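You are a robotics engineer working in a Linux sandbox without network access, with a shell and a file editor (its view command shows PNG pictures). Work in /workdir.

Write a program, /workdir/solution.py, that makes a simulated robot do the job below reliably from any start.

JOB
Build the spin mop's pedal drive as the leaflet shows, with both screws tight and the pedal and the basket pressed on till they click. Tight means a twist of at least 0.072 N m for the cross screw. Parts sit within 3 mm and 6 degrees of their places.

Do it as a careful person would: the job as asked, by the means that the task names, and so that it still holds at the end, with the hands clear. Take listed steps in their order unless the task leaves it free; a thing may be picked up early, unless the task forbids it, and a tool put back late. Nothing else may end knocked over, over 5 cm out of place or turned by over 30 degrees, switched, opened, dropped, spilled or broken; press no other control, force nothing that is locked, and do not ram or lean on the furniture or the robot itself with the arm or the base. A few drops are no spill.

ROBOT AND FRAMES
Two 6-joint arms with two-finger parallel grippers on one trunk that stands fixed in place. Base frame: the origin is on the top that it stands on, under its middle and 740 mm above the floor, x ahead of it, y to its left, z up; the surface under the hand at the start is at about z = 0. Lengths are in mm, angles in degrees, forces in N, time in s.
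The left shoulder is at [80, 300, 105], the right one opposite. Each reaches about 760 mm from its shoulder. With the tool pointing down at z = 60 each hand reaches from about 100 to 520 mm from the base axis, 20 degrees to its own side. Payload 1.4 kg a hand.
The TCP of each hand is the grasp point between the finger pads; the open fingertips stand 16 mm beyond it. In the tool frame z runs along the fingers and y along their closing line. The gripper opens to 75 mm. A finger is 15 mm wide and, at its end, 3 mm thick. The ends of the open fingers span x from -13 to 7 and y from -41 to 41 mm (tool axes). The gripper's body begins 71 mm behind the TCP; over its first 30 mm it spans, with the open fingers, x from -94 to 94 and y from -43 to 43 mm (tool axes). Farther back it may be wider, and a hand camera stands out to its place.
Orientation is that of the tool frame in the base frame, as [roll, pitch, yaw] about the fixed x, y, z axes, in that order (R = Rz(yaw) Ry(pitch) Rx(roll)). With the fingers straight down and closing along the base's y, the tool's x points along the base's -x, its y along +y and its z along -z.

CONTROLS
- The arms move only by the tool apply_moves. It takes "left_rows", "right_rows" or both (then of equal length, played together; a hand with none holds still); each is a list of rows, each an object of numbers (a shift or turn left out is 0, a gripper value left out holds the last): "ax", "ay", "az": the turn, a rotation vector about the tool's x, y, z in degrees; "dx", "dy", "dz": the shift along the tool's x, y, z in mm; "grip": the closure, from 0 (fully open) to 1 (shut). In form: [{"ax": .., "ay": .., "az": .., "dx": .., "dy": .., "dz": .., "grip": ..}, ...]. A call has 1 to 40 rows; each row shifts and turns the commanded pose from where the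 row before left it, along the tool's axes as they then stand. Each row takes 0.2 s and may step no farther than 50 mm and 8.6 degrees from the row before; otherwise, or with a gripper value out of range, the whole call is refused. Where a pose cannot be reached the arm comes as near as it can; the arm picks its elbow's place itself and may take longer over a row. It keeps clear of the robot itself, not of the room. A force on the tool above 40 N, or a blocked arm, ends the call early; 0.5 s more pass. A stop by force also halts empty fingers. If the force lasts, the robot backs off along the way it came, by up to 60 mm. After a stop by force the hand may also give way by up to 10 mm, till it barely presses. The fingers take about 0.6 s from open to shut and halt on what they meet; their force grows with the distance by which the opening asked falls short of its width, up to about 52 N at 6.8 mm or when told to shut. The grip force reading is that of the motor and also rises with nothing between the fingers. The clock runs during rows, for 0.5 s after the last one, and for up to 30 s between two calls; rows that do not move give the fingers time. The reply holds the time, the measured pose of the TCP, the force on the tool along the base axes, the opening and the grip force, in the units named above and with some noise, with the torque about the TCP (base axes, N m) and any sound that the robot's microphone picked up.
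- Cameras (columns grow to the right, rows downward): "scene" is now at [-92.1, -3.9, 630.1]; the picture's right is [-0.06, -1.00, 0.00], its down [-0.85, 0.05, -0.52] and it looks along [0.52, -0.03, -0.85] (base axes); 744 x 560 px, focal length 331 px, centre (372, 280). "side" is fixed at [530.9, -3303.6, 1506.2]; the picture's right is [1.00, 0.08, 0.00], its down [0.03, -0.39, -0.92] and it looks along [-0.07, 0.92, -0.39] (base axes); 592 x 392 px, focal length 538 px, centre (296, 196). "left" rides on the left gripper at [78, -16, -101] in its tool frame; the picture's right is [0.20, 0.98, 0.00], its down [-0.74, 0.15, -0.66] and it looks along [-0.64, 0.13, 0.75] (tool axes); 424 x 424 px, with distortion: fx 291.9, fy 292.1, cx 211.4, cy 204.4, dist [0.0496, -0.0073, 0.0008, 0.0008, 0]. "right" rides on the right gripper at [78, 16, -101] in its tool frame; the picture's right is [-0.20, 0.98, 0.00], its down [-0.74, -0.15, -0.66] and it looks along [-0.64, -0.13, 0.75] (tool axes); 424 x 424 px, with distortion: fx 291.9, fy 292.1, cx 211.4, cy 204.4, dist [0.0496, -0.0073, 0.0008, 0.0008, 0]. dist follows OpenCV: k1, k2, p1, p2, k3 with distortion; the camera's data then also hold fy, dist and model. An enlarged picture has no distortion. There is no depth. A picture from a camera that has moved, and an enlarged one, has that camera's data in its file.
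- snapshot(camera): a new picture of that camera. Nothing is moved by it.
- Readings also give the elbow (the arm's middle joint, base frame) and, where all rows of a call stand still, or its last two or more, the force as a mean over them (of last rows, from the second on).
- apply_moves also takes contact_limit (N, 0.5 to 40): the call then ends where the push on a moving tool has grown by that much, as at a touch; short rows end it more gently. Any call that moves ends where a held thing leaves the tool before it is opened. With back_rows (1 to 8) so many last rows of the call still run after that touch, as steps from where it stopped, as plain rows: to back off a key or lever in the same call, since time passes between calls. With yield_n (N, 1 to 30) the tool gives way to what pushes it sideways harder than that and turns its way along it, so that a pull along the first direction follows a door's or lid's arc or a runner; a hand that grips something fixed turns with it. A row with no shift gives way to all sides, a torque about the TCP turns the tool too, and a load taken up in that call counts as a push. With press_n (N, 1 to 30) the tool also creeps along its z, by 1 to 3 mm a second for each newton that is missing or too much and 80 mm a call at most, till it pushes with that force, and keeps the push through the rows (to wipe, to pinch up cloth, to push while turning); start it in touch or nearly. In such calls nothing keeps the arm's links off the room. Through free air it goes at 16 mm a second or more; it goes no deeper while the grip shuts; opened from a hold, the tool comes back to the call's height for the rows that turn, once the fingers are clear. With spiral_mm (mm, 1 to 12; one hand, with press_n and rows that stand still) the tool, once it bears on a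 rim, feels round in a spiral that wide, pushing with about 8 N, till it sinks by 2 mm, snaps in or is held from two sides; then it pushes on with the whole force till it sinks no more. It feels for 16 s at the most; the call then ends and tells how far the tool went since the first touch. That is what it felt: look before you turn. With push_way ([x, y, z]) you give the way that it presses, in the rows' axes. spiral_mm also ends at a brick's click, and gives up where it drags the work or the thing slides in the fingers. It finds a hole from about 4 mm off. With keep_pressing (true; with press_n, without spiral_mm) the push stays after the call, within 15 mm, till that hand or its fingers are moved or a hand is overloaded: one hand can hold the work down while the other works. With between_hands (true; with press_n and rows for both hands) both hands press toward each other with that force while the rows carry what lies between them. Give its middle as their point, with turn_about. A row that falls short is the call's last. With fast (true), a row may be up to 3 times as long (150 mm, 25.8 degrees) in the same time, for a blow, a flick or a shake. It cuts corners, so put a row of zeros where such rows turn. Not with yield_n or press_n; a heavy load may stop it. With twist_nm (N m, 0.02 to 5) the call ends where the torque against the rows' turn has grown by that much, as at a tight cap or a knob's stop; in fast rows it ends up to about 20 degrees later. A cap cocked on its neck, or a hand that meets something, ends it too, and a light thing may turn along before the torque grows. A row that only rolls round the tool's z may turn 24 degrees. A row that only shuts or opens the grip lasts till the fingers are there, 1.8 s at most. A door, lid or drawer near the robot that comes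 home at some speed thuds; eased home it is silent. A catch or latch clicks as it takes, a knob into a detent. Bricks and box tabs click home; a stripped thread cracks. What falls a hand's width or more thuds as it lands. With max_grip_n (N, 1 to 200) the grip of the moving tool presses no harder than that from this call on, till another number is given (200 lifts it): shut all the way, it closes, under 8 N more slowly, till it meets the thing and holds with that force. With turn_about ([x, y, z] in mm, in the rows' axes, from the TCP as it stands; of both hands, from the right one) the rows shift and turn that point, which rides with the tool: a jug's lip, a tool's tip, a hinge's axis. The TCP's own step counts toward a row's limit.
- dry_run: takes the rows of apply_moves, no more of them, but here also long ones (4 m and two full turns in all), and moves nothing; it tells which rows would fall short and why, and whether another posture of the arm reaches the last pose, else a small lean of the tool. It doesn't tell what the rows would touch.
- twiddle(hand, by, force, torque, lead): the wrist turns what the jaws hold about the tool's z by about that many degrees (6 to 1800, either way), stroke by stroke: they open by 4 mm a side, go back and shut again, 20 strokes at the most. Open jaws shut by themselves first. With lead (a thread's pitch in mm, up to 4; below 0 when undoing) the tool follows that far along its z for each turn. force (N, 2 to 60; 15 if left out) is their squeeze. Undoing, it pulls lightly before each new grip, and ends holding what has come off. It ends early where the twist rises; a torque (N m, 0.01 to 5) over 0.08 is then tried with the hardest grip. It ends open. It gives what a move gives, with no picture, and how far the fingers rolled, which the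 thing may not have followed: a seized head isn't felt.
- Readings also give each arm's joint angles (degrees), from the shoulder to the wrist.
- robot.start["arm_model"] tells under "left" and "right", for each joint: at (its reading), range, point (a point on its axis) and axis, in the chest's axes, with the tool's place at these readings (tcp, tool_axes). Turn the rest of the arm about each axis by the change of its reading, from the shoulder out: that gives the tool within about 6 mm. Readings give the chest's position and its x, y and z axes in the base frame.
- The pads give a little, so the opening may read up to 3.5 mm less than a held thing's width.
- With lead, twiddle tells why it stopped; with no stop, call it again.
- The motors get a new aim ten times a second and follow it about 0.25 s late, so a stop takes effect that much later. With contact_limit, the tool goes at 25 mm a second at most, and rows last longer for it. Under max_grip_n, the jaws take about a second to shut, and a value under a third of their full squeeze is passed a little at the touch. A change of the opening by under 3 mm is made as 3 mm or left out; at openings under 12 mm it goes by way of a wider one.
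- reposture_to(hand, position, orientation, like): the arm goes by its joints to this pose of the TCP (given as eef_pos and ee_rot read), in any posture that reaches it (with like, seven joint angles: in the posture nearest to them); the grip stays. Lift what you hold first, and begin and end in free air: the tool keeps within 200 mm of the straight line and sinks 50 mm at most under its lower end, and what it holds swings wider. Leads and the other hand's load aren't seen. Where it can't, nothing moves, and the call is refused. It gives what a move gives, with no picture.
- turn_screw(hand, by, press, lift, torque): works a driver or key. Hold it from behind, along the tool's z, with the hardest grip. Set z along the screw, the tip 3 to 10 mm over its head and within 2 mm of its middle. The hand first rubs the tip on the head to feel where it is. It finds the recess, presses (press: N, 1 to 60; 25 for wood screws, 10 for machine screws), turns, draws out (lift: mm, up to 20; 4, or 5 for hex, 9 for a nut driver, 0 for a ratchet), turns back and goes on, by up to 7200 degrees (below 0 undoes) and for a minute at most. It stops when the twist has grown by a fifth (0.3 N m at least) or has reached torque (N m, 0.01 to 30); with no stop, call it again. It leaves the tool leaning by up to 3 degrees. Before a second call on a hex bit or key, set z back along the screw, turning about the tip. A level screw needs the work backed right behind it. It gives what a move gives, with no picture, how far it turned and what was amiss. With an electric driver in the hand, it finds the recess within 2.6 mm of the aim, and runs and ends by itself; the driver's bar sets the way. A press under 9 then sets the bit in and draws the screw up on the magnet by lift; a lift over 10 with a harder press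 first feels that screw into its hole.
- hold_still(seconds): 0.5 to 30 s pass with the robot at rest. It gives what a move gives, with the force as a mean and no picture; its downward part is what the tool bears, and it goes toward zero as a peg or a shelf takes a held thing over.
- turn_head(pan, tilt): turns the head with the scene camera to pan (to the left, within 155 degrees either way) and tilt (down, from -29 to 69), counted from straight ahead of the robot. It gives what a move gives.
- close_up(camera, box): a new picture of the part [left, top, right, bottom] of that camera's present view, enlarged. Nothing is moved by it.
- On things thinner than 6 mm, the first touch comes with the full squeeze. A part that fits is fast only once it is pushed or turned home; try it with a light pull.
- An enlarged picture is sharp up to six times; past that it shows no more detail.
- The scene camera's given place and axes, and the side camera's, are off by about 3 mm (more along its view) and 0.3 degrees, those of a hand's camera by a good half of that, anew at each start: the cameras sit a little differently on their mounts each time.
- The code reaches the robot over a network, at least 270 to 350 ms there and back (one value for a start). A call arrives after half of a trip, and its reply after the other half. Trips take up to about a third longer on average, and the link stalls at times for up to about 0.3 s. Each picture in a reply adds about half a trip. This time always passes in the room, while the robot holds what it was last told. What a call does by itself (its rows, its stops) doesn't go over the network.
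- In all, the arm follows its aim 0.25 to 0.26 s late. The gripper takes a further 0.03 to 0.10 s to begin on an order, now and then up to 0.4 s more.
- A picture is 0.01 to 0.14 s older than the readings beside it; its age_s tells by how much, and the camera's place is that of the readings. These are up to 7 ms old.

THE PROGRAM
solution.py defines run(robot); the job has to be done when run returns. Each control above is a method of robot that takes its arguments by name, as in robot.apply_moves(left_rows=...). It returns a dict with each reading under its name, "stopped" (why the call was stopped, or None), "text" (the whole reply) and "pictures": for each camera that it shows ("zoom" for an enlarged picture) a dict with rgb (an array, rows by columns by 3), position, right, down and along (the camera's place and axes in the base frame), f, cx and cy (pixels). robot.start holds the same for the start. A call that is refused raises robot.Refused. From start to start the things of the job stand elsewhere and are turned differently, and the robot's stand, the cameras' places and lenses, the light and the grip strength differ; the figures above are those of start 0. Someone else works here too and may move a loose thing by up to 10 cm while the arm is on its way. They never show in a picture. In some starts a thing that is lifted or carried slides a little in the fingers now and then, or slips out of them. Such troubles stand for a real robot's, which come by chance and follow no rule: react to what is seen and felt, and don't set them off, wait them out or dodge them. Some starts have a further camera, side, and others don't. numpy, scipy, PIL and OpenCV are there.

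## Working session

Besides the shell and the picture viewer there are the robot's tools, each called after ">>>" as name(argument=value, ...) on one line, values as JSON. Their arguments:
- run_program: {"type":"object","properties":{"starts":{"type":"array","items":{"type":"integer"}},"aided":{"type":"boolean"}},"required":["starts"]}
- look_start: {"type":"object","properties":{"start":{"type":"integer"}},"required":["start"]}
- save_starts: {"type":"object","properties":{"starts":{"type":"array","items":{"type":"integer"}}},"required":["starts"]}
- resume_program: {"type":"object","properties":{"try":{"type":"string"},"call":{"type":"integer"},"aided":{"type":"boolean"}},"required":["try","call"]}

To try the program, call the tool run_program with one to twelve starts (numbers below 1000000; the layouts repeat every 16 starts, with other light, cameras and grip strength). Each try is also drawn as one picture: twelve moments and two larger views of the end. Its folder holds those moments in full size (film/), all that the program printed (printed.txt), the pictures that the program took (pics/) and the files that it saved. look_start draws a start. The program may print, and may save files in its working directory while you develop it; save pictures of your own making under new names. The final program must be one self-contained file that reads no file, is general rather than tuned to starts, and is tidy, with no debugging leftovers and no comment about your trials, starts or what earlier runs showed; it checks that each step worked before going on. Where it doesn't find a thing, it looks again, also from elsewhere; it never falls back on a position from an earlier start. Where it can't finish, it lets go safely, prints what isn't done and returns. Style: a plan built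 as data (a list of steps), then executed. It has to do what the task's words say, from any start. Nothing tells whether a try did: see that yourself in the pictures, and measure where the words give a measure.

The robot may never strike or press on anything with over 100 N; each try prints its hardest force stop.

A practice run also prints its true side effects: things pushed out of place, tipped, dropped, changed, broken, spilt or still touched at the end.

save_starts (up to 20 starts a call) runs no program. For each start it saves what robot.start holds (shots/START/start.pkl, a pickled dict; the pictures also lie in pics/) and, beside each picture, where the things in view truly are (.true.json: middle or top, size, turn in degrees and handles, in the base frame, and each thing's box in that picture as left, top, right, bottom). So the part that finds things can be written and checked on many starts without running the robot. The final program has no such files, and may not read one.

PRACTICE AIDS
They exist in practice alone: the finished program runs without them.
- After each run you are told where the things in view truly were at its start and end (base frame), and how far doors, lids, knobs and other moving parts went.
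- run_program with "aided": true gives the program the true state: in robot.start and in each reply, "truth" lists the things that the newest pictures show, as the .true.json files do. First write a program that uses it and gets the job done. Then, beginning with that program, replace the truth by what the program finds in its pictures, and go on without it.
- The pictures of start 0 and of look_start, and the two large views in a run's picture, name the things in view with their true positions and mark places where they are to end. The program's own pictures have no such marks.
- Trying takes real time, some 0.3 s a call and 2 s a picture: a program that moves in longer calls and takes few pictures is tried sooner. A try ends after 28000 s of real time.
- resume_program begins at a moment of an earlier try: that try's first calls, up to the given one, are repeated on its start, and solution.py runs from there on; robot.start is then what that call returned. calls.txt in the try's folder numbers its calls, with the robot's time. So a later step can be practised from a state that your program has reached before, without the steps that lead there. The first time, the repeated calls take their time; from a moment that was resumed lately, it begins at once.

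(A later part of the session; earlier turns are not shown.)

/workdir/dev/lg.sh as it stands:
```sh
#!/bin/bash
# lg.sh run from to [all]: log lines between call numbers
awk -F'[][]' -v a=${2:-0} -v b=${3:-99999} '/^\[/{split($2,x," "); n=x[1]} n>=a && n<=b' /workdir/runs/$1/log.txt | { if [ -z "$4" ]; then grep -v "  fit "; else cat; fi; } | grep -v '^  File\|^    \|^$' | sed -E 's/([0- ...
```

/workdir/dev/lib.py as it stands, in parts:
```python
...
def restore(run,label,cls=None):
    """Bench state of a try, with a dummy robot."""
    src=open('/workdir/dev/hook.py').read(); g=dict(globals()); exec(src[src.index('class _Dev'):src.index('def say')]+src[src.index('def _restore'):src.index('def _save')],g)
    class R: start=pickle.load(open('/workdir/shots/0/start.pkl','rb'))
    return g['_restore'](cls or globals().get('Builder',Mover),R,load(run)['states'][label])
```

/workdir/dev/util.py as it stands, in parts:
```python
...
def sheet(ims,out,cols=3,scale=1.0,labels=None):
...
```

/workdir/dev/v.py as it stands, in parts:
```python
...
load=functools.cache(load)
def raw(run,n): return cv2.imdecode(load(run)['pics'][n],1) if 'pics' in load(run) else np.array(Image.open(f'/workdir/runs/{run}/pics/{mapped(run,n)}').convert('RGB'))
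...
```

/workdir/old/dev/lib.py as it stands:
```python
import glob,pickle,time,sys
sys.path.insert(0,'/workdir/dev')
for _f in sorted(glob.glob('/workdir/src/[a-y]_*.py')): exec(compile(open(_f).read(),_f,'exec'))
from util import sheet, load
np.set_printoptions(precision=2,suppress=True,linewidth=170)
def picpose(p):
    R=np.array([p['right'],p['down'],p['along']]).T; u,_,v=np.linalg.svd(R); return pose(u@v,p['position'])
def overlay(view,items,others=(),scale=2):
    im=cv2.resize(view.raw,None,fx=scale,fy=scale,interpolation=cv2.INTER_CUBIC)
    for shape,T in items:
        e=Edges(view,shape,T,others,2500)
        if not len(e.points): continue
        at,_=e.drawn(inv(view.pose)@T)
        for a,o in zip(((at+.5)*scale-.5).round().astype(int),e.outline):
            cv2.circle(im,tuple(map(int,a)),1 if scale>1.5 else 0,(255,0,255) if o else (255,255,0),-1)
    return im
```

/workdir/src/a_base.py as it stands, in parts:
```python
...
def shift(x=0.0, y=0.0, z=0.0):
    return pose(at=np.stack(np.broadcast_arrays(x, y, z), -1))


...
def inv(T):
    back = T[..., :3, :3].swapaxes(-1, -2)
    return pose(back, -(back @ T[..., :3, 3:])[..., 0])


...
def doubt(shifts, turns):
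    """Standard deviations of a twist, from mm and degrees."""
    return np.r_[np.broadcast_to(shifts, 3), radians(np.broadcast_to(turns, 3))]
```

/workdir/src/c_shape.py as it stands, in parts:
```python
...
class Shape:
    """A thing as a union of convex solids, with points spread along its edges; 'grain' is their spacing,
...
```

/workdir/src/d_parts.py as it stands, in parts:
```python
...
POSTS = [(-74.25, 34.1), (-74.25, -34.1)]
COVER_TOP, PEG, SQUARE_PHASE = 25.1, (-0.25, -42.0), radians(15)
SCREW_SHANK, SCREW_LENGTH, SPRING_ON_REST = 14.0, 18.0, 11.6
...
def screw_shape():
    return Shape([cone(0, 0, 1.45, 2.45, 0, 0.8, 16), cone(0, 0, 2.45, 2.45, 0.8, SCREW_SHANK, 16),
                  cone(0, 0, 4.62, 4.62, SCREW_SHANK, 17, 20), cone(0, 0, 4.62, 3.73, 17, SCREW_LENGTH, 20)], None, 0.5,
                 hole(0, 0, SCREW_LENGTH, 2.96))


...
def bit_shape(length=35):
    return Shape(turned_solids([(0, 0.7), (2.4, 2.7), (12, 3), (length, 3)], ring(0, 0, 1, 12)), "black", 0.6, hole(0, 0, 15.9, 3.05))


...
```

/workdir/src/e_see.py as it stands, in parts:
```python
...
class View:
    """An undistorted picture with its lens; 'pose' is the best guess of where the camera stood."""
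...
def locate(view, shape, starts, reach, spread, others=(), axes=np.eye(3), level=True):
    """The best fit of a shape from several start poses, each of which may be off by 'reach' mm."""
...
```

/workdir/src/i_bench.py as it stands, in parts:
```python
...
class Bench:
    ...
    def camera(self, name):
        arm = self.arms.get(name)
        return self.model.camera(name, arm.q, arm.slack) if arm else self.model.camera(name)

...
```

```bash
cd /workdir/dev; python - <<'EOF'
from v import *
ns=[755,766,774,854,874,886,964,995,1012,1024,1038,1055]
sheet([cv2.resize(raw('041_start16',n)[152:252,152:252],(300,300),interpolation=cv2.INTER_CUBIC) for n in ns],'a.png',4,1,[str(n) for n in ns])
b=restore('041_start16','in'); print(b.camera('right'))
EOF
for r in 031 032 033 034; do echo == $r; ./lg.sh ${r}_start16 | grep "Mz" | cut -c1-90 | head -22; done
```

```text
[[  -0.12    0.83    0.54  212.11]
 [   0.72   -0.3     0.62 -268.55]
 [   0.68    0.46   -0.57  197.92]
 [   0.      0.      0.      1.  ]]
== 031
[655 1083s] a 3 F 0 Mz 38 rel,cover (279.0, 69.0, [253.0, -130.0, 34.0]) [-1.9 -1.8 -0.4] 
[661 1090s] a 6 F 0 Mz 57 rel,cover (276.0, 69.0, [252.0, -130.0, 34.0]) [-3.1 -0.8 -0.8] 
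[667 1096s] a 9 F 0 Mz 28 rel,cover (273.0, 69.0, [253.0, -130.0, 34.0]) [-3.6 -1.4 -0.6] 
[673 1102s] a 12 F 0 Mz 62 rel,cover (272.0, 68.0, [252.0, -129.0, 34.0]) [-1.3 -1.3 0.6] 
[679 1108s] a 15 F 0 Mz 55 rel,cover (270.0, 67.0, [253.0, -129.0, 34.0]) [-2.9 -2.5 -0.1]
[685 1114s] a 18 F 0 Mz 55 rel,cover (269.0, 66.0, [252.0, -129.0, 34.0]) [-0.7 0.6 -0.3] 
[691 1120s] a 18.01 F 10 Mz 53 rel,cover (269.0, 66.0, [252.0, -129.0, 34.0]) [-3.4 -2.1 6
[697 1126s] a 20.01 F 10 Mz 22 rel,cover (269.0, 66.0, [252.0, -129.0, 34.0]) [-0.3 -0.9 7
[703 1132s] a 22.01 F 10 Mz 40 rel,cover (269.0, 66.0, [252.0, -129.0, 34.0]) [-2.8 -1. 7.
[709 1138s] a 24.01 F 10 Mz 42 rel,cover (269.0, 66.0, [252.0, -129.0, 34.0]) [-0.6 0. 7. 
[715 1144s] a 24.02 F 20 Mz 22 rel,cover (269.0, 66.0, [252.0, -129.0, 34.0]) [-1. -0.1 16
[721 1150s] a 26.02 F 20 Mz 22 rel,cover (269.0, 66.0, [252.0, -129.0, 34.0]) [-2.8 -1.2 1
[727 1156s] a 28.02 F 20 Mz 30 rel,cover (269.0, 66.0, [252.0, -129.0, 34.0]) [-2. -1. 17.
[733 1162s] a 30.02 F 20 Mz 20 rel,cover (269.0, 66.0, [252.0, -129.0, 34.0]) [-0.3 0. 17.
[739 1168s] a 27.02 F 0 Mz -45 rel,cover (269.0, 67.0, [254.0, -131.0, 34.0]) [ 0.3 1.2 -0
[751 1184s] a 28.02 F 0 Mz 48 rel,cover (270.0, 67.0, [255.0, -132.0, 34.0]) [-0.7 -0.1 -0
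[757 1190s] a 29.02 F 0 Mz 48 rel,cover (270.0, 67.0, [254.0, -132.0, 34.0]) [ 0.6 0.8 -0.
[763 1196s] a 30.02 F 0 Mz 65 rel,cover (269.0, 67.0, [254.0, -132.0, 34.0]) [-0.6 0.5 -0.
[769 1202s] a 31.02 F 0 Mz 62 rel,cover (269.0, 67.0, [254.0, -131.0, 34.0]) [-0.9 -0.5 -1
[775 1208s] a 32.02 F 0 Mz 75 rel,cover (268.0, 67.0, [254.0, -131.0, 34.0]) [-0.7 -0.9 -2
[781 1214s] a 33.02 F 0 Mz 88 rel,cover (268.0, 67.0, [254.0, -131.0, 34.0]) [ 0. 2. -1.3]
[787 1221s] a 34.02 F 0 Mz 80 rel,cover (268.0, 67.0, [254.0, -131.0, 34.0]) [0.3 0.4 0.4]
== 032
[748 1183s] limit 0.03 False Mz 0.06 rel,cover (268.0, 67.0, [254.0, -132.0, 34.0]) [ 0. 0
[751 1186s] limit 0.05 False Mz 0.03 rel,cover (268.0, 67.0, [254.0, -131.0, 34.0]) [-0.3 
[754 1196s] limit 0.07 False Mz -0.02 rel,cover (263.0, 57.0, [254.0, -128.0, 34.0]) [-0.3
[757 1206s] limit 0.09 True Mz 0.07 rel,cover (260.0, 43.0, [255.0, -124.0, 34.0]) [3.3 1.
[759 1215s] limit 0.09 True Mz 0.09 rel,cover (257.0, 28.0, [257.0, -122.0, 34.0]) [2.5 2.
[761 1224s] limit 0.09 True Mz 0.14 rel,cover (254.0, 13.0, [260.0, -120.0, 34.0]) [3.2 2.
[763 1233s] limit 0.09 True Mz 0.11 rel,cover (252.0, -3.0, [264.0, -119.0, 34.0]) [2.4 0.
[765 1241s] limit 0.09 True Mz 0.1 rel,cover (250.0, -15.0, [271.0, -119.0, 34.0]) [2.2 1.
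== 033
[748 1181s] True Mz 0.14 lag [ 0.6 0.66 -0.59 0.24 -0.92 1.21] rel,cover (266.0, 67.0, [25
[750 1184s] True Mz 0.11 lag [ 0.68 1.21 -1.16 0.74 -1.01 1.43] rel,cover (258.0, 67.0, [2
[752 1186s] True Mz 0.1 lag [ 0.58 1.27 -1.29 0.73 -0.82 1.61] rel,cover (251.0, 67.0, [25
[754 1188s] True Mz 0.07 lag [ 0.64 1.11 -1.25 0.64 -0.97 1.33] rel,cover (248.0, 67.0, [2
[756 1190s] True Mz 0.06 lag [ 0.46 1.01 -1.16 0.44 -0.85 1.27] rel,cover (247.0, 67.0, [2
[758 1192s] True Mz 0.04 lag [ 0.53 1.26 -1.46 0.88 -1.05 0.79] rel,cover (247.0, 67.0, [2
[760 1194s] True Mz 0.11 lag [ 0.42 1.13 -1.24 0.55 -0.89 1.33] rel,cover (246.0, 67.0, [2
[762 1196s] True Mz 0.12 lag [ 0.44 1.17 -1.33 0.67 -0.89 1.44] rel,cover (246.0, 66.0, [2
[764 1198s] True Mz 0.08 lag [ 0.5 1.32 -1.48 0.91 -0.97 1.4 ] rel,cover (245.0, 66.0, [25
[766 1201s] True Mz 0.1 lag [ 0.46 1.03 -1.11 0.59 -0.8 1.52] rel,cover (244.0, 66.0, [253
[768 1203s] True Mz 0.1 lag [ 0.16 1.17 -1.11 0.6 -0.39 1.54] rel,cover (244.0, 66.0, [253
[770 1205s] True Mz 0.05 lag [-0.17 1.08 -0.94 0.61 0.09 1.54] rel,cover (244.0, 66.0, [25
== 034
[786 1226s] True Mz 0.05 lag 0.87 rel,cover (243.0, 66.0) [-0.6 0.1 0.2] tool -8.8 [-2.3 -
[788 1228s] True Mz 0.05 lag 1.01 rel,cover (242.0, 66.0) [1.2 1.4 0.7] tool -18.7 [-1.4 0
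[790 1231s] True Mz 0.01 lag -0.13 rel,cover (242.0, 66.0) [4. 2.4 1.4] tool -29.8 [-0.9 1
[792 1233s] True Mz 0.1 lag 0.49 rel,cover (243.0, 66.0) [-0.9 1.6 -0.1] tool -39.2 [-0.5 
[794 1235s] True Mz 0.1 lag 1.14 rel,cover (242.0, 66.0) [1.9 1.8 0.2] tool -48.5 [ 0. 3.2
[796 1237s] True Mz 0.03 lag 0.53 rel,cover (241.0, 66.0) [2.2 2.1 0.2] tool -59.2 [ 0.7 3
[798 1239s] True Mz 0.11 lag 0.61 rel,cover (241.0, 66.0) [3.3 2.8 1.4] tool -69.2 [ 1.8 3
[800 1241s] True Mz 0.06 lag 0.21 rel,cover (241.0, 66.0) [-0.3 0.1 0.2] tool -79.7 [ 2.1 
[818 1267s] True Mz 0.05 lag 0.56 rel,cover (241.0, 66.0) [3. 2.3 0.6] tool -29.4 [-0.1 0.
[820 1269s] True Mz 0.03 lag 0.26 rel,cover (241.0, 66.0) [2.7 2.1 1.5] tool -59.6 [ 0.3 1
[835 1290s] True Mz 0.06 lag 0.69 rel,cover (241.0, 66.0) [2.2 0.9 0.2] tool -9.4 [ 1.4 -0
[837 1292s] True Mz 0.01 lag 0.59 rel,cover (241.0, 66.0) [1.2 1.8 1.5] tool -19.2 [0.7 1.
[839 1295s] True Mz 0.08 lag 0.56 rel,cover (241.0, 66.0) [2.8 1. 0.3] tool -29.4 [1.6 0.9
[841 1297s] True Mz 0.04 lag 0.01 rel,cover (241.0, 66.0) [1.7 1.8 0.7] tool -39.6 [-1.3 1
[843 1299s] True Mz 0.05 lag 0.07 rel,cover (241.0, 66.0) [0.2 1.3 0. ] tool -49.6 [-1.2 0
[845 1301s] True Mz 0.03 lag 0.18 rel,cover (241.0, 66.0) [2.3 2.9 0.2] tool -59.6 [1.1 2.
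[847 1303s] True Mz 0.02 lag 0.02 rel,cover (241.0, 66.0) [2.7 1.7 1.2] tool -69.6 [0.6 2.
[849 1305s] True Mz 0.04 lag 0.55 rel,cover (241.0, 66.0) [3. 1.9 1.6] tool -79.4 [1.2 1.5
[868 1332s] True Mz 0.03 lag 0.54 rel,cover (241.0, 66.0) [2.8 2.4 0.2] tool -9.6 [ 1.6 -0
[870 1334s] True Mz 0.03 lag 0.09 rel,cover (241.0, 66.0) [1.2 1.2 1.1] tool -19.5 [-0.4 1
[872 1336s] True Mz 0.05 lag 0.38 rel,cover (241.0, 66.0) [1.6 2.7 0.5] tool -29.4 [ 0.7 0
[874 1338s] True Mz 0.05 lag 0.62 rel,cover (241.0, 66.0) [4.4 2.4 0.7] tool -39.4 [ 1.4 0
```

View /workdir/pics/a.png

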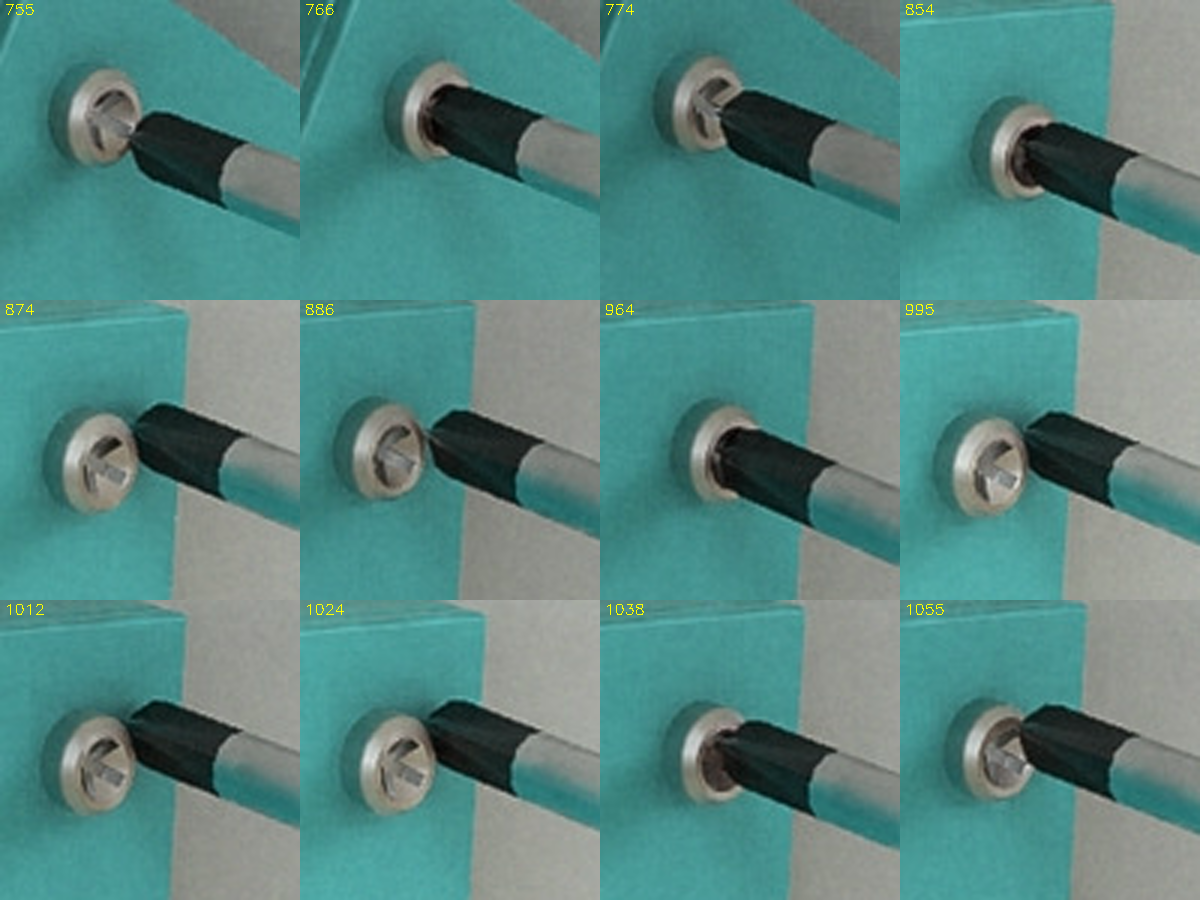

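```bash
cd /workdir/dev; cat > t37.py <<'EOF'
from v import *
run='041_start16'; L=load(run); b=restore(run,'in')
head=Shape(screw_shape().solids[2:],None,.4,screw_shape().lines)
for n in [721,755,766,774,845,854,874,886,964,995,1038,1055]:
    F=[F for F in L['fits'] if F['n']==n-1][-1]; k=L['reads'][n]['cam']
    v=View(dict(k,rgb=raw(run,n)),F['pose'],F['white'])
    T=[t for m,t in L['truth'] if m==n-1][0]; dz=[t['foot_top_z'][0] for t in T if 'driver' in t['name']]
    C=F['found']; S=C@shift(*POSTS[0],COVER_TOP-SCREW_SHANK)
    tip=C@shift(*POSTS[0],(dz[0] if dz else 42)-12.9)
    f=locate(v,bit_shape(),[tip],14,doubt([3,3,.1],[3,3,.1]))
    s=locate(v,head,[S],3,doubt([1,1,.05],.2),[(bit_shape(),f.pose)])
    print(n,dz,'cover z',C[2,3].round(1),'screw',round(s.merit,2),(inv(S)@s.pose)[:3,3].round(1),(s.pose-S)[:3,3].round(1),'tip-screw',(f.pose-s.pose)[:2,3].round(1))
EOF
python t37.py
```

```text
721 [50.0] cover z 13.7 screw 0.88 [ 0.3 -0.  -0. ] [ 0.2  0.2 -0. ] tip-screw [-0.  -0.5]
755 [42.0] cover z 13.3 screw 0.86 [ 0.3 -0.  -0. ] [ 0.1  0.3 -0. ] tip-screw [1.4 3.2]
766 [40.0] cover z 13.3 screw 0.84 [ 0.3  0.  -0. ] [ 0.1  0.3 -0. ] tip-screw [-0.4 -1.1]
774 [44.0] cover z 13.1 screw 0.81 [ 0.3 -0.  -0. ] [ 0.2  0.3 -0. ] tip-screw [-0.  -0.4]
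845 [50.0] cover z 13.4 screw 0.29 [-4.5  0.6  0.1] [-2.2 -4.  -0. ] tip-screw [-10.7  -3.2]
854 [41.0] cover z 12.1 screw 0.86 [-1.5  0.1  0. ] [-0.8 -1.3 -0. ] tip-screw [-1.2 -1. ]
874 [38.0] cover z 14.4 screw 0.36 [-3.9 -1.3  0.2] [-0.2 -4.1 -0. ] tip-screw [-11.   0.]
886 [42.0] cover z 13.2 screw 0.26 [-3.4 -2.4  0.2] [ 1.2 -4.  -0. ] tip-screw [-12.  10.]
964 [41.0] cover z 14.7 screw 0.25 [-3.7 -2.4  0.3] [ 0.9 -4.4 -0. ] tip-screw [-14.3   4.7]
995 [38.0] cover z 13.3 screw 0.42 [-5.1  1.8  0.2] [-3.6 -4.1 -0. ] tip-screw [-7.5 -0.1]
1038 [41.0] cover z 14.0 screw 0.19 [-3.7 -2.2  0.3] [ 0.8 -4.3 -0. ] tip-screw [-8.5 22.3]
1055 [42.0] cover z 13.2 screw 0.35 [-5.   1.6  0.1] [-3.2 -4.2 -0. ] tip-screw [-10.8  -4.9]
```

```bash
cd /workdir; nproc; free -g | head -2; for r in 029 030; do grep "truth" runs/${r}_start16/log.txt | sed -E 's/\.0//g; s/  +/ /g' | cut -c1-150 | head -12; done; grep -h "cover on housing" runs/027*/log.txt | cut -c1-150; grep -h "fit .* screw" runs/027_start16/log.txt | tail -12 | cut -c1-120
```

```text
2
               total        used        free      shared  buff/cache   available
Mem:               3           0           3           0           0           3
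[424 649s] truth [('gear cove', [315, -65, 32], 68, 0, [13, 51]), ('cross scr', [257, -120, 38], 153, 0, [29, 47])]
[442 684s] truth [('gear cove', [315, -66, 32], 69, 0, [13, 51]), ('cross scr', [257, -123, 38], -26, 0, [29, 47])]
[460 718s] truth [('gear cove', [315, -67, 32], 69, 0, [13, 51]), ('cross scr', [257, -125, 38], 156, 0, [29, 47])]
[478 753s] truth [('gear cove', [313, -69, 32], 69, 0, [13, 51]), ('cross scr', [255, -126, 37], -24, 0, [28, 46])]
[496 788s] truth [('gear cove', [310, -71, 32], 69, 0, [13, 51]), ('cross scr', [253, -128, 37], 157, 0, [28, 46])]
[514 823s] truth [('gear cove', [309, -72, 32], 69, 0, [13, 51]), ('cross scr', [251, -128, 36], -23, 0, [27, 45])]
[533 860s] truth [('gear cove', [309, -72, 32], 69, 0, [13, 51]), ('cross scr', [250, -129, 36], 160, 0, [27, 45])]
[552 896s] truth [('gear cove', [307, -74, 32], 69, 0, [13, 51]), ('cross scr', [249, -131, 36], -17, 0, [27, 45])]
[570 931s] truth [('gear cove', [305, -77, 32], 69, 0, [13, 51]), ('cross scr', [248, -133, 35], 164, 0, [26, 44])]
[592 974s] truth [('gear cove', [307, -76, 32], 69, 0, [13, 51]), ('cross scr', [249, -133, 35], -14, 0, [26, 44])]
[613 1014s] truth [('gear cove', [308, -76, 32], 69, 0, [13, 51]), ('cross scr', [250, -132, 34], 167, 0, [25, 43])]
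[631 1049s] truth [('gear cove', [310, -73, 32], 69, 0, [13, 51]), ('cross scr', [252, -130, 34], -11, 0, [25, 43])]
[651 1088s] truth [('gear cove', [224, -208, 32], -87, 0, [13, 51]), ('cross scr', [254, -132, 34], 172, 0, [25, 43])]
[669 1122s] truth [('gear cove', [229, -210, 32], -91, 0, [13, 51]), ('cross scr', [264, -136, 34], 167, 0, [25, 43])]
[689 1158s] truth [('gear cove', [230, -209, 32], -91, 0, [13, 51]), ('cross scr', [265, -136, 34], 167, 0, [25, 43])]
[691 1161s] truth [('gear cove', [230, -209, 32], -91, 0, [13, 51]), ('cross scr', [265, -136, 34], 167, 0, [25, 43])]
[693 1165s] truth [('gear cove', [230, -209, 32], -91, 0, [13, 51]), ('cross scr', [265, -136, 34], 167, 0, [25, 43])]
[710 1195s] truth [('gear cove', [230, -209, 32], -91, 0, [13, 51]), ('cross scr', [265, -136, 34], 167, 0, [25, 43])]
[712 1199s] truth [('gear cove', [230, -209, 32], -91, 0, [13, 51]), ('cross scr', [265, -136, 34], 167, 0, [25, 43])]
[714 1202s] truth [('gear cove', [230, -209, 32], -91, 0, [13, 51]), ('cross scr', [265, -136, 34], 167, 0, [25, 43])]
[734 1238s] truth [('gear cove', [230, -209, 32], -91, 0, [13, 51]), ('cross scr', [265, -136, 34], 167, 0, [25, 43])]
[355 535s] cover on housing [ 1.55 -0.34 13.69  0.47  1.48 -0.87]
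[359 519s] cover on housing [-0.8  -0.78 13.23 -0.14  0.07 -0.21]
[53 59s]   fit scene screwdriver 0.78/0.78 sh1.00 d [-1.7  0.1  3.5] r [-1.3  0.8 -0.7]
[57 59s]   fit scene screw 1 0.93/0.93 sh1.00 d [ 3.4 -4.6  0.2] r [  -0.3   -0.2 -164.3]
[58 59s]   fit scene screw 2 0.75/0.80 sh1.00 d [ 1.3 -2.  -0.5] r [ -1.2   0.2 159.2]
[78 115s]   fit right screwdriver 0.78/0.95 sh0.47 d [ 1.1 -1.   0.1] r [ 2.2 -0.9  2.3]
[359 545s]   fit right screw 1 0.82/0.77 sh1.00 d [ 0.7 -1.5  0.4] r [ 0.9  0.7 -0.8]
[362 550s]   fit right screw 1 0.70/0.75 sh0.93 d [-1.2 -0.2  1.1] r [-0.7  1.  -0.4]
[362 550s]   fit right screw 1 0.72/0.78 sh0.91 d [-0. -0. -0.] r [ 0.2  0.3 -0.1]
[372 563s]   fit right screw 1 (held) 0.69/0.71 sh0.72 d [ 1.1 -0.6 -1.8] r [ 2.5 -0.4 -0. ]
[374 571s]   fit right screw 1 (held) 0.70/0.66 sh0.71 d [-0.8 -0.2  1.4] r [ 0.3  1.2 -1. ]
[393 596s]   fit right screw 1 0.96/0.86 sh0.77 d [ 0.5 -0.2 -0.8] r [-0.2  0.1  5. ]
[395 603s]   fit right screw 2 0.63/0.65 sh1.00 d [ 0.3 -0.1 -2.5] r [ 0.9 -2.1  4. ]
[395 603s]   fit right screw 2 0.62/0.64 sh1.00 d [ 0.   0.  -0.2] r [-2.2  0.5  0.5]
```

```bash
cd /workdir; wc -l src/*.py; cat src/a_base.py src/b_kin.py src/h_arm.py
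```

```text
   113 src/a_base.py
    58 src/b_kin.py
   126 src/c_shape.py
   211 src/d_parts.py
   281 src/e_see.py
    94 src/f_body.py
   103 src/g_model.py
   196 src/h_arm.py
   284 src/i_bench.py
   150 src/j_move.py
   110 src/k_hand.py
   155 src/l_hand.py
   255 src/m_job.py
  2136 total
"""Builds the spin mop's pedal drive with two arms, a head camera and two hand cameras.

Things are found by fitting their edges in the pictures. The same fits calibrate the arms as the work goes on.
Lengths are in mm and angles in radians, unless a name or a comment says otherwise.
"""
from contextlib import suppress
from dataclasses import dataclass, field, replace
from functools import cached_property
from itertools import count, product

import cv2
import numpy as np
from numpy import cos, degrees, pi, radians, sin
from numpy.linalg import norm
from scipy.ndimage import gaussian_filter1d
from scipy.spatial.transform import Rotation


class Trouble(Exception):
    """Something did not work out; the text says what."""


# ---------------------------------------------------------------- poses

X, Y, UP = np.eye(3)


def turn(axis, angle):
    """Rotation matrices about x, y or z (0, 1, 2), for one angle or an array of them."""
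    R = np.zeros(np.shape(angle) + (3, 3))
    i, j = (axis + 1) % 3, (axis + 2) % 3
    R[..., axis, axis] = 1
    R[..., i, i] = R[..., j, j] = cos(angle)
    R[..., j, i], R[..., i, j] = sin(angle), -sin(angle)
    return R


def pose(rot=np.eye(3), at=(0, 0, 0)):
    T = np.zeros(np.broadcast_shapes(np.shape(rot)[:-2], np.shape(at)[:-1]) + (4, 4))
    T[..., :3, :3], T[..., :3, 3], T[..., 3, 3] = rot, at, 1
    return T


def shift(x=0.0, y=0.0, z=0.0):
    return pose(at=np.stack(np.broadcast_arrays(x, y, z), -1))


def spin(angle, axis=2):
    return pose(turn(axis, angle))


def flat(x, y, yaw):
    return shift(x, y) @ spin(yaw)


def raised(T, height):
    return shift(z=height) @ T


def inv(T):
    back = T[..., :3, :3].swapaxes(-1, -2)
    return pose(back, -(back @ T[..., :3, 3:])[..., 0])


def carry(T, points):
    points = np.asarray(points, float)
    return points @ T[..., :3, :3].swapaxes(-1, -2) + (T[..., None, :3, 3] if points.ndim > 1 else T[..., :3, 3])


def unit(v):
    return v / (norm(v, axis=-1, keepdims=True) + 1e-12)


def wrap(angle, period=2 * pi):
    return (angle + period / 2) % period - period / 2


def yaw_of(T):
    return np.arctan2(T[..., 1, 0] - T[..., 0, 1], T[..., 0, 0] + T[..., 1, 1])


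def lean_of(T):
    return np.arccos(np.clip(T[..., 2, 2], -1, 1))


def levelled(T):
    return flat(T[0, 3], T[1, 3], yaw_of(T))


def from_twist(x):
    """The pose for a shift x[:3] and a rotation vector x[3:]."""
    return pose(cv2.Rodrigues(np.array(x[3:6], float))[0], x[:3])


def to_twist(T):
    return np.concatenate([T[..., :3, 3], Rotation.from_matrix(T[..., :3, :3]).as_rotvec()], -1)


def blend(A, B, share):
    return A @ from_twist(to_twist(inv(A) @ B) * share)


def adjoint(T):
    """Turns a twist in the frame T into the same twist in the frame that T is given in."""
    R = T[:3, :3]
    return np.block([[R, np.cross(T[:3, 3], R.T).T], [np.zeros((3, 3)), R]])


def doubt(shifts, turns):
    """Standard deviations of a twist, from mm and degrees."""
    return np.r_[np.broadcast_to(shifts, 3), radians(np.broadcast_to(turns, 3))]


# ---------------------------------------------------------------- the arms' kinematics
# Joints: base yaw, shoulder, elbow, wrist pitch, wrist swing, roll. All zero: upper arm up, forearm level, tool down.

SIDES = {"left": 1, "right": -1}
DOWN = np.diag([-1.0, 1.0, -1.0])
UPPER_ARM, FOREARM, WRIST_DROP = 264.0, np.array([245.0, 0.0, 60.0]), 74.0
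WRIST_TO_TCP = np.array([-44.0, 0.0, -166.3])
LINKS = np.array([[0, 0, 105], [20, 0, 0], [0, 0, UPPER_ARM], FOREARM, [0, 0, -WRIST_DROP], [0, 0, 0]])
AXES = (2, 1, 1, 1, 0, 2)
LOWEST, HIGHEST = radians([-148, -88, -88, -178, -88, -118]), radians([148, 118, 85, -2, 88, 118])


def foot_of(hand):
    return shift(60, 300 * SIDES[hand])


def chain(foot, q):
    """The frames of the six joints and of the tool, for one posture or an array of them."""
    frames = [foot]
    for j in range(6):
        frames.append(frames[-1] @ pose(turn(AXES[j], q[..., j]), LINKS[j]))
    return frames[1:] + [frames[-1] @ pose(DOWN, WRIST_TO_TCP)]


def solve_joints(foot, tool):
    """The elbow-up posture for tool poses; not a number where they are too far away."""
    local = inv(foot) @ tool
    R = local[..., :3, :3] @ DOWN
    wrist = local[..., :3, 3] - R @ WRIST_TO_TCP - LINKS[0]
    yaw = np.arctan2(wrist[..., 1], wrist[..., 0])
    M = turn(2, -yaw) @ R
    pitch = np.arctan2(M[..., 0, 2], M[..., 2, 2])
    out = np.hypot(wrist[..., 0], wrist[..., 1]) - LINKS[1, 0] + WRIST_DROP * sin(pitch)
    up = wrist[..., 2] + WRIST_DROP * cos(pitch)
    span = np.hypot(out, up)
    with np.errstate(invalid="ignore"):
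        shoulder = np.arctan2(out, up) - np.arccos((UPPER_ARM ** 2 + span ** 2 - FOREARM @ FOREARM) / (2 * UPPER_ARM * span))
    elbow = wrap(np.arctan2(out - UPPER_ARM * sin(shoulder), up - UPPER_ARM * cos(shoulder))
                 - np.arctan2(FOREARM[0], FOREARM[2]) - shoulder)
    return np.stack([yaw, shoulder, elbow, pitch - shoulder - elbow, -np.arcsin(M[..., 1, 2].clip(-1, 1)),
                     np.arctan2(M[..., 1, 0], M[..., 1, 1])], -1)


def leeway(q):
    """How far postures stay from the joints' ends and from a stretched elbow; below zero where they cannot be had."""
    margins = np.concatenate([q - LOWEST, HIGHEST - q, q[..., 2:3] + radians(66)], -1)
    return np.nan_to_num(margins.min(-1), nan=-1.0)


def read_pose(reply, hand):
    return pose(Rotation.from_euler("xyz", reply[hand + "_ee_rot"], degrees=True).as_matrix(), reply[hand + "_eef_pos"])


def picture_pose(picture):
    u, _, v = np.linalg.svd(np.array([picture["right"], picture["down"], picture["along"]], float).T)
    return pose(u @ v, picture["position"])


# ---------------------------------------------------------------- moving an arm

class Arm:
    """One arm. 'q' is what its joints read, 'goal' what they should and 'aim' what they were last told; poses are
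    true ones, by the calibration. The joints stick: each stops short by a lag, which is learnt for both directions and added to the next order.
    'station' holds the postures in which it works while the other arm moves; without one it is folded up for that."""
    STIFFNESS = 1000 * np.array([80, 80, 80, 10, 10, 10.0])
    LAG = radians([[-0.22, -0.43, -0.3, -0.19, -0.37, -0.28], [0.22, 0.65, 0.35, 0.21, 0.33, 0.3]])

    def __init__(self, robot, hand, model):
        self.robot, self.hand, self.model = robot, hand, model
        self.lag, self.creep = self.LAG.copy(), self.LAG - self.LAG.mean(0)
        self.q, self.aim, self.goal, self.slack = None, None, None, np.zeros(6)
        self.load, self.grasp, self.squeeze, self.station = None, None, None, None
        self.read(robot.start)

    def read(self, reply):
        q = solve_joints(foot_of(self.hand), read_pose(reply, self.hand))
        if self.q is not None:
            self.slack = np.clip(self.slack - (q - self.q) / radians(0.13), -1, 1)
        self.q, self.width, self.reply = q, reply[self.hand + "_width"], reply

    @property
    def frames(self):
        return self.model.frames(self.hand, self.q, self.slack)

    @property
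    def pose(self):
        return self.frames[-1]

    @property
    def force(self):
        return np.array(self.reply[self.hand + "_contact_force"])

    def joints_for(self, T):
        """What the joints read when the tool has gone from here to the poses T."""
        true = solve_joints(self.model.foot(self.hand), T)
        travel = true - self.q - self.model.offsets(self.hand, self.slack)
        return true - self.model.offsets(self.hand, np.clip(self.slack - travel / radians(0.03), -1, 1))

    def levers(self, point, frames=None):
        """How a point that rides with the tool moves with each joint."""
        return np.array([np.cross(F[:3, axis], point - F[:3, 3]) for F, axis in zip(frames or self.frames, AXES)]).T

    def anchor(self):
        """Tells the arm to be where it is, so that the aim is known."""
        self.aim, place = self.q, {key: self.reply[f"{self.hand}_{name}"] for key, name in (("position", "eef_pos"), ("orientation", "ee_rot"))}
        self.read(self.robot.reposture_to(hand=self.hand, **place))

    def send(self, aims, width=None, **options):
        """Plays rows through these aims of the joints. Tells whether all of them ran."""
        if self.aim is None:
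            self.anchor()
        poses = chain(foot_of(self.hand), np.r_[[self.aim], aims])[-1]
        steps = to_twist(inv(poses[:-1]) @ poses[1:]) * [1, 1, 1, 180 / pi, 180 / pi, 180 / pi]
        long = np.flatnonzero((norm(steps[:, :3], axis=1) > 49.5) | (norm(steps[:, 3:], axis=1) > 8.5))
        if len(long):
            return self.send(np.insert(aims, long, (np.r_[[self.aim], aims][long] + aims[long]) / 2, axis=0), width, **options)
        rows = [dict(zip(("dx", "dy", "dz", "ax", "ay", "az"), step)) for step in steps.tolist()]
        if width is not None:
            rows = [dict(row, grip=float(np.clip(1 - width / 75, 0, 1))) for row in rows]
        for first in range(0, len(rows), 40):
            self.read(self.robot.apply_moves(**{self.hand + "_rows": rows[first:first + 40]}, **options))
            if self.reply["stopped"] or any("out of reach" in key for key in self.reply):
                self.aim = None
                return False
        self.aim = aims[-1]
        return True

    def led(self, path):
        """The aims that make the joints follow a path; a joint that is to stay keeps its aim."""
        travel = np.diff(np.r_[[self.q], path], axis=0)
        ahead = np.cumsum(travel[::-1], axis=0)[::-1]
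        way = np.tanh(np.where(np.abs(travel) > radians(0.1), travel, ahead[0]) / radians(0.06))
        aims = path - self.lag.mean(0) + way * (self.lag[1] - self.lag[0]) / 2
        return aims if self.aim is None else np.where(travel.any(0), aims, self.aim)

    def relax(self):
        """Stops pushing, by aiming each joint at where it is."""
        self.send(self.q[None] - self.lag.mean(0))

    def follow(self, path, width=None, free=True):
        """Moves along a path of joint readings. In free air the lags are learnt from where it ends."""
        if leeway(path).min() < 0:
            raise Trouble(f"the {self.hand} hand cannot reach that far")
        self.goal, last = path[-1], path[-1] - np.r_[[self.q], path][max(len(path) - 3, 0)]
        if not self.send(self.led(path), width):
            raise Trouble(f"the {self.hand} arm was stopped: {self.reply['stopped'] or 'out of reach'}")
        self.learn(last * free)

    def learn(self, last):
        """Learns the lags of the joints that have just moved by 'last' in free air.
        A large surprise comes from a load or a drift of the aim, and so holds for both directions."""
        side = (last < 0).astype(int), np.arange(6)
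        surprise = (np.abs(last) > radians(0.1)) * np.clip(self.q - self.aim - self.lag[side], -0.02, 0.02)
        usual = np.clip(surprise, -0.006, 0.006)
        self.lag[side] += 0.2 * usual
        self.lag += surprise - 0.85 * usual

    def refresh(self):
        """Forgets the aim and the lags, which loads and contacts have shifted."""
        self.aim, self.lag = None, self.LAG.copy()

    def between(self, A, B, step):
        """Poses on the straight way from A to B, at most 'step' mm apart and closer at the end."""
        twist = to_twist(inv(A) @ B)
        n = int(max(norm(twist[:3]), 250 * norm(twist[3:])) / step) + 1
        return np.array([A @ from_twist(twist * k / n) for k in [*range(1, n), n - 0.4, n - 0.1, n]])

    def line(self, T, step=15, width=None, free=True):
        self.follow(self.joints_for(self.between(self.pose, T, step)), width, free)

    def lifted(self, T, height):
        """The posture from which the shoulder alone lets the tool down by this much, to the pose T."""
        q = self.joints_for(T)
        return q - np.eye(6)[1] * height / norm(T[:2, 3] - self.model.frames(self.hand, q)[1][:2, 3])

    def hover(self, T, height, step=8):
        """Goes to where the shoulder alone lets the tool down to the pose T, by about this height."""
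        self.line(self.model.frames(self.hand, self.lifted(T, height), self.slack)[-1], step)
        if self.pose[2, 3] < T[2, 3] + height - 3:
            self.rise(T[2, 3] + height - self.pose[2, 3])

    def trimmed(self, T, point, radius):
        """The posture, reached by shoulder and wrist alone, that has a point of the tool where the pose T has it and is
        turned alike about the vertical; and how far each joint's share of the way moves things within this radius."""
        q = self.q.copy()
        for _ in range(3):
            frames = self.model.frames(self.hand, q, self.slack)
            here = carry(frames[-1], point)
            levers = np.r_[self.levers(here, frames), [[radius * F[2, axis] for F, axis in zip(frames, AXES)]]]
            miss = np.r_[carry(T, point) - here, radius * yaw_of(T @ inv(frames[-1]))]
            joints = [1, 3, 4, 5] if abs(levers[3, 5]) > 20 else max([1, 3, 4], [1, 3, 5], key=lambda j: abs(np.linalg.det(levers[:3, j])))
            q[joints] += np.linalg.solve(levers[:len(joints), joints], miss[:len(joints)])
        return q, np.abs(q - self.q) * norm(levers, axis=0)

    def settle(self, T, point, radius=0.0, within=0.5):
        """Moves the wrist till the shoulder alone would let a point of the tool down to where the pose T has it.
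        Small steps would only make a joint stick and jump, so one that is off backs away and creeps up anew."""
        for tries in range(14):
            self.goal, misses = self.trimmed(T, point, radius)
            off = (misses > within + 0.03 * tries) & (np.arange(6) > 2)
            if not off.any():
                break
            side = (self.levers(carry(self.pose, point))[2] > 0).astype(int), np.arange(6)
            before, aim = self.q, np.where(off, self.goal - self.creep[side], self.q) - self.lag.mean(0)
            self.send(aim + np.outer([1, 1, 0.7, 0.45, 0.25, 0.1, 0], radians(1.2) * off * (2 * side[0] - 1)))
            self.creep[side] += 0.3 * off * np.clip(self.q - self.goal, -0.01, 0.01)
            self.learn((self.q - before) * ~off * (np.abs(self.q - before) > radians(0.3)))
        say('settled after', tries)

    def sink(self, T, point, patience=1.5):
        """Lets a point of the tool down by the shoulder alone, to the height that the pose T has it at, or till the
        shoulder has fallen behind by 'patience' degrees. Gives how far it has stayed above that height."""
        behind, shoulder = 0.0, self.q[1] - self.lag[0, 1] - radians(0.2)
        for _ in range(60):
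            here = carry(self.pose, point)
            above, lever = here[2] - carry(T, point)[2], -self.levers(here)[2, 1]
            if above < 0.8 or behind > radians(patience):
                break
            step = np.clip(0.7 * above / lever, radians(0.25), radians(0.6 + 100 / lever))
            aim = self.goal + np.clip(0.5 * (self.goal - self.q), -0.003, 0.003) - self.lag.mean(0)
            aim[1] = shoulder = shoulder + step
            if not self.send(np.linspace(self.aim, aim, 4)[1:]):
                break
            moved = (here[2] - carry(self.pose, point)[2]) / lever
            behind = 0.0 if moved > 0.6 * step else behind + step - moved
        return carry(self.pose, point)[2] - carry(T, point)[2]

    def push(self, posture, point, force):
        """Aims so far beyond a posture that the tool, held up there, pushes at this point with the force and does not lean."""
        aim = posture - self.lag.mean(0) + force @ self.levers(point) / self.STIFFNESS
        self.send(np.linspace(self.aim, aim, 4)[1:])

    def rise(self, height):
        """Lifts the tool by the shoulder alone."""
        goal = self.pose[2, 3] + height
        for _ in range(4):
            angle = (goal - self.pose[2, 3]) / norm(self.levers(self.pose[:3, 3])[:, 1])
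            self.follow(self.q - np.outer([0.4, 0.8, 1], np.eye(6)[1] * angle))
            if self.pose[2, 3] > goal - 1.5:
                return

    @property
    def grips(self):
        """Whether the shut fingers stand as far apart as they should on the thing."""
        return -3.6 < self.width - self.grasp.width < 1.5

    def set_fingers(self, width, squeeze=None):
        options = {} if squeeze in (None, self.squeeze) else {"max_grip_n": squeeze}
        self.squeeze = squeeze or self.squeeze
        if self.aim is None:
            self.anchor()
        self.send(self.aim[None], width, **options)
```

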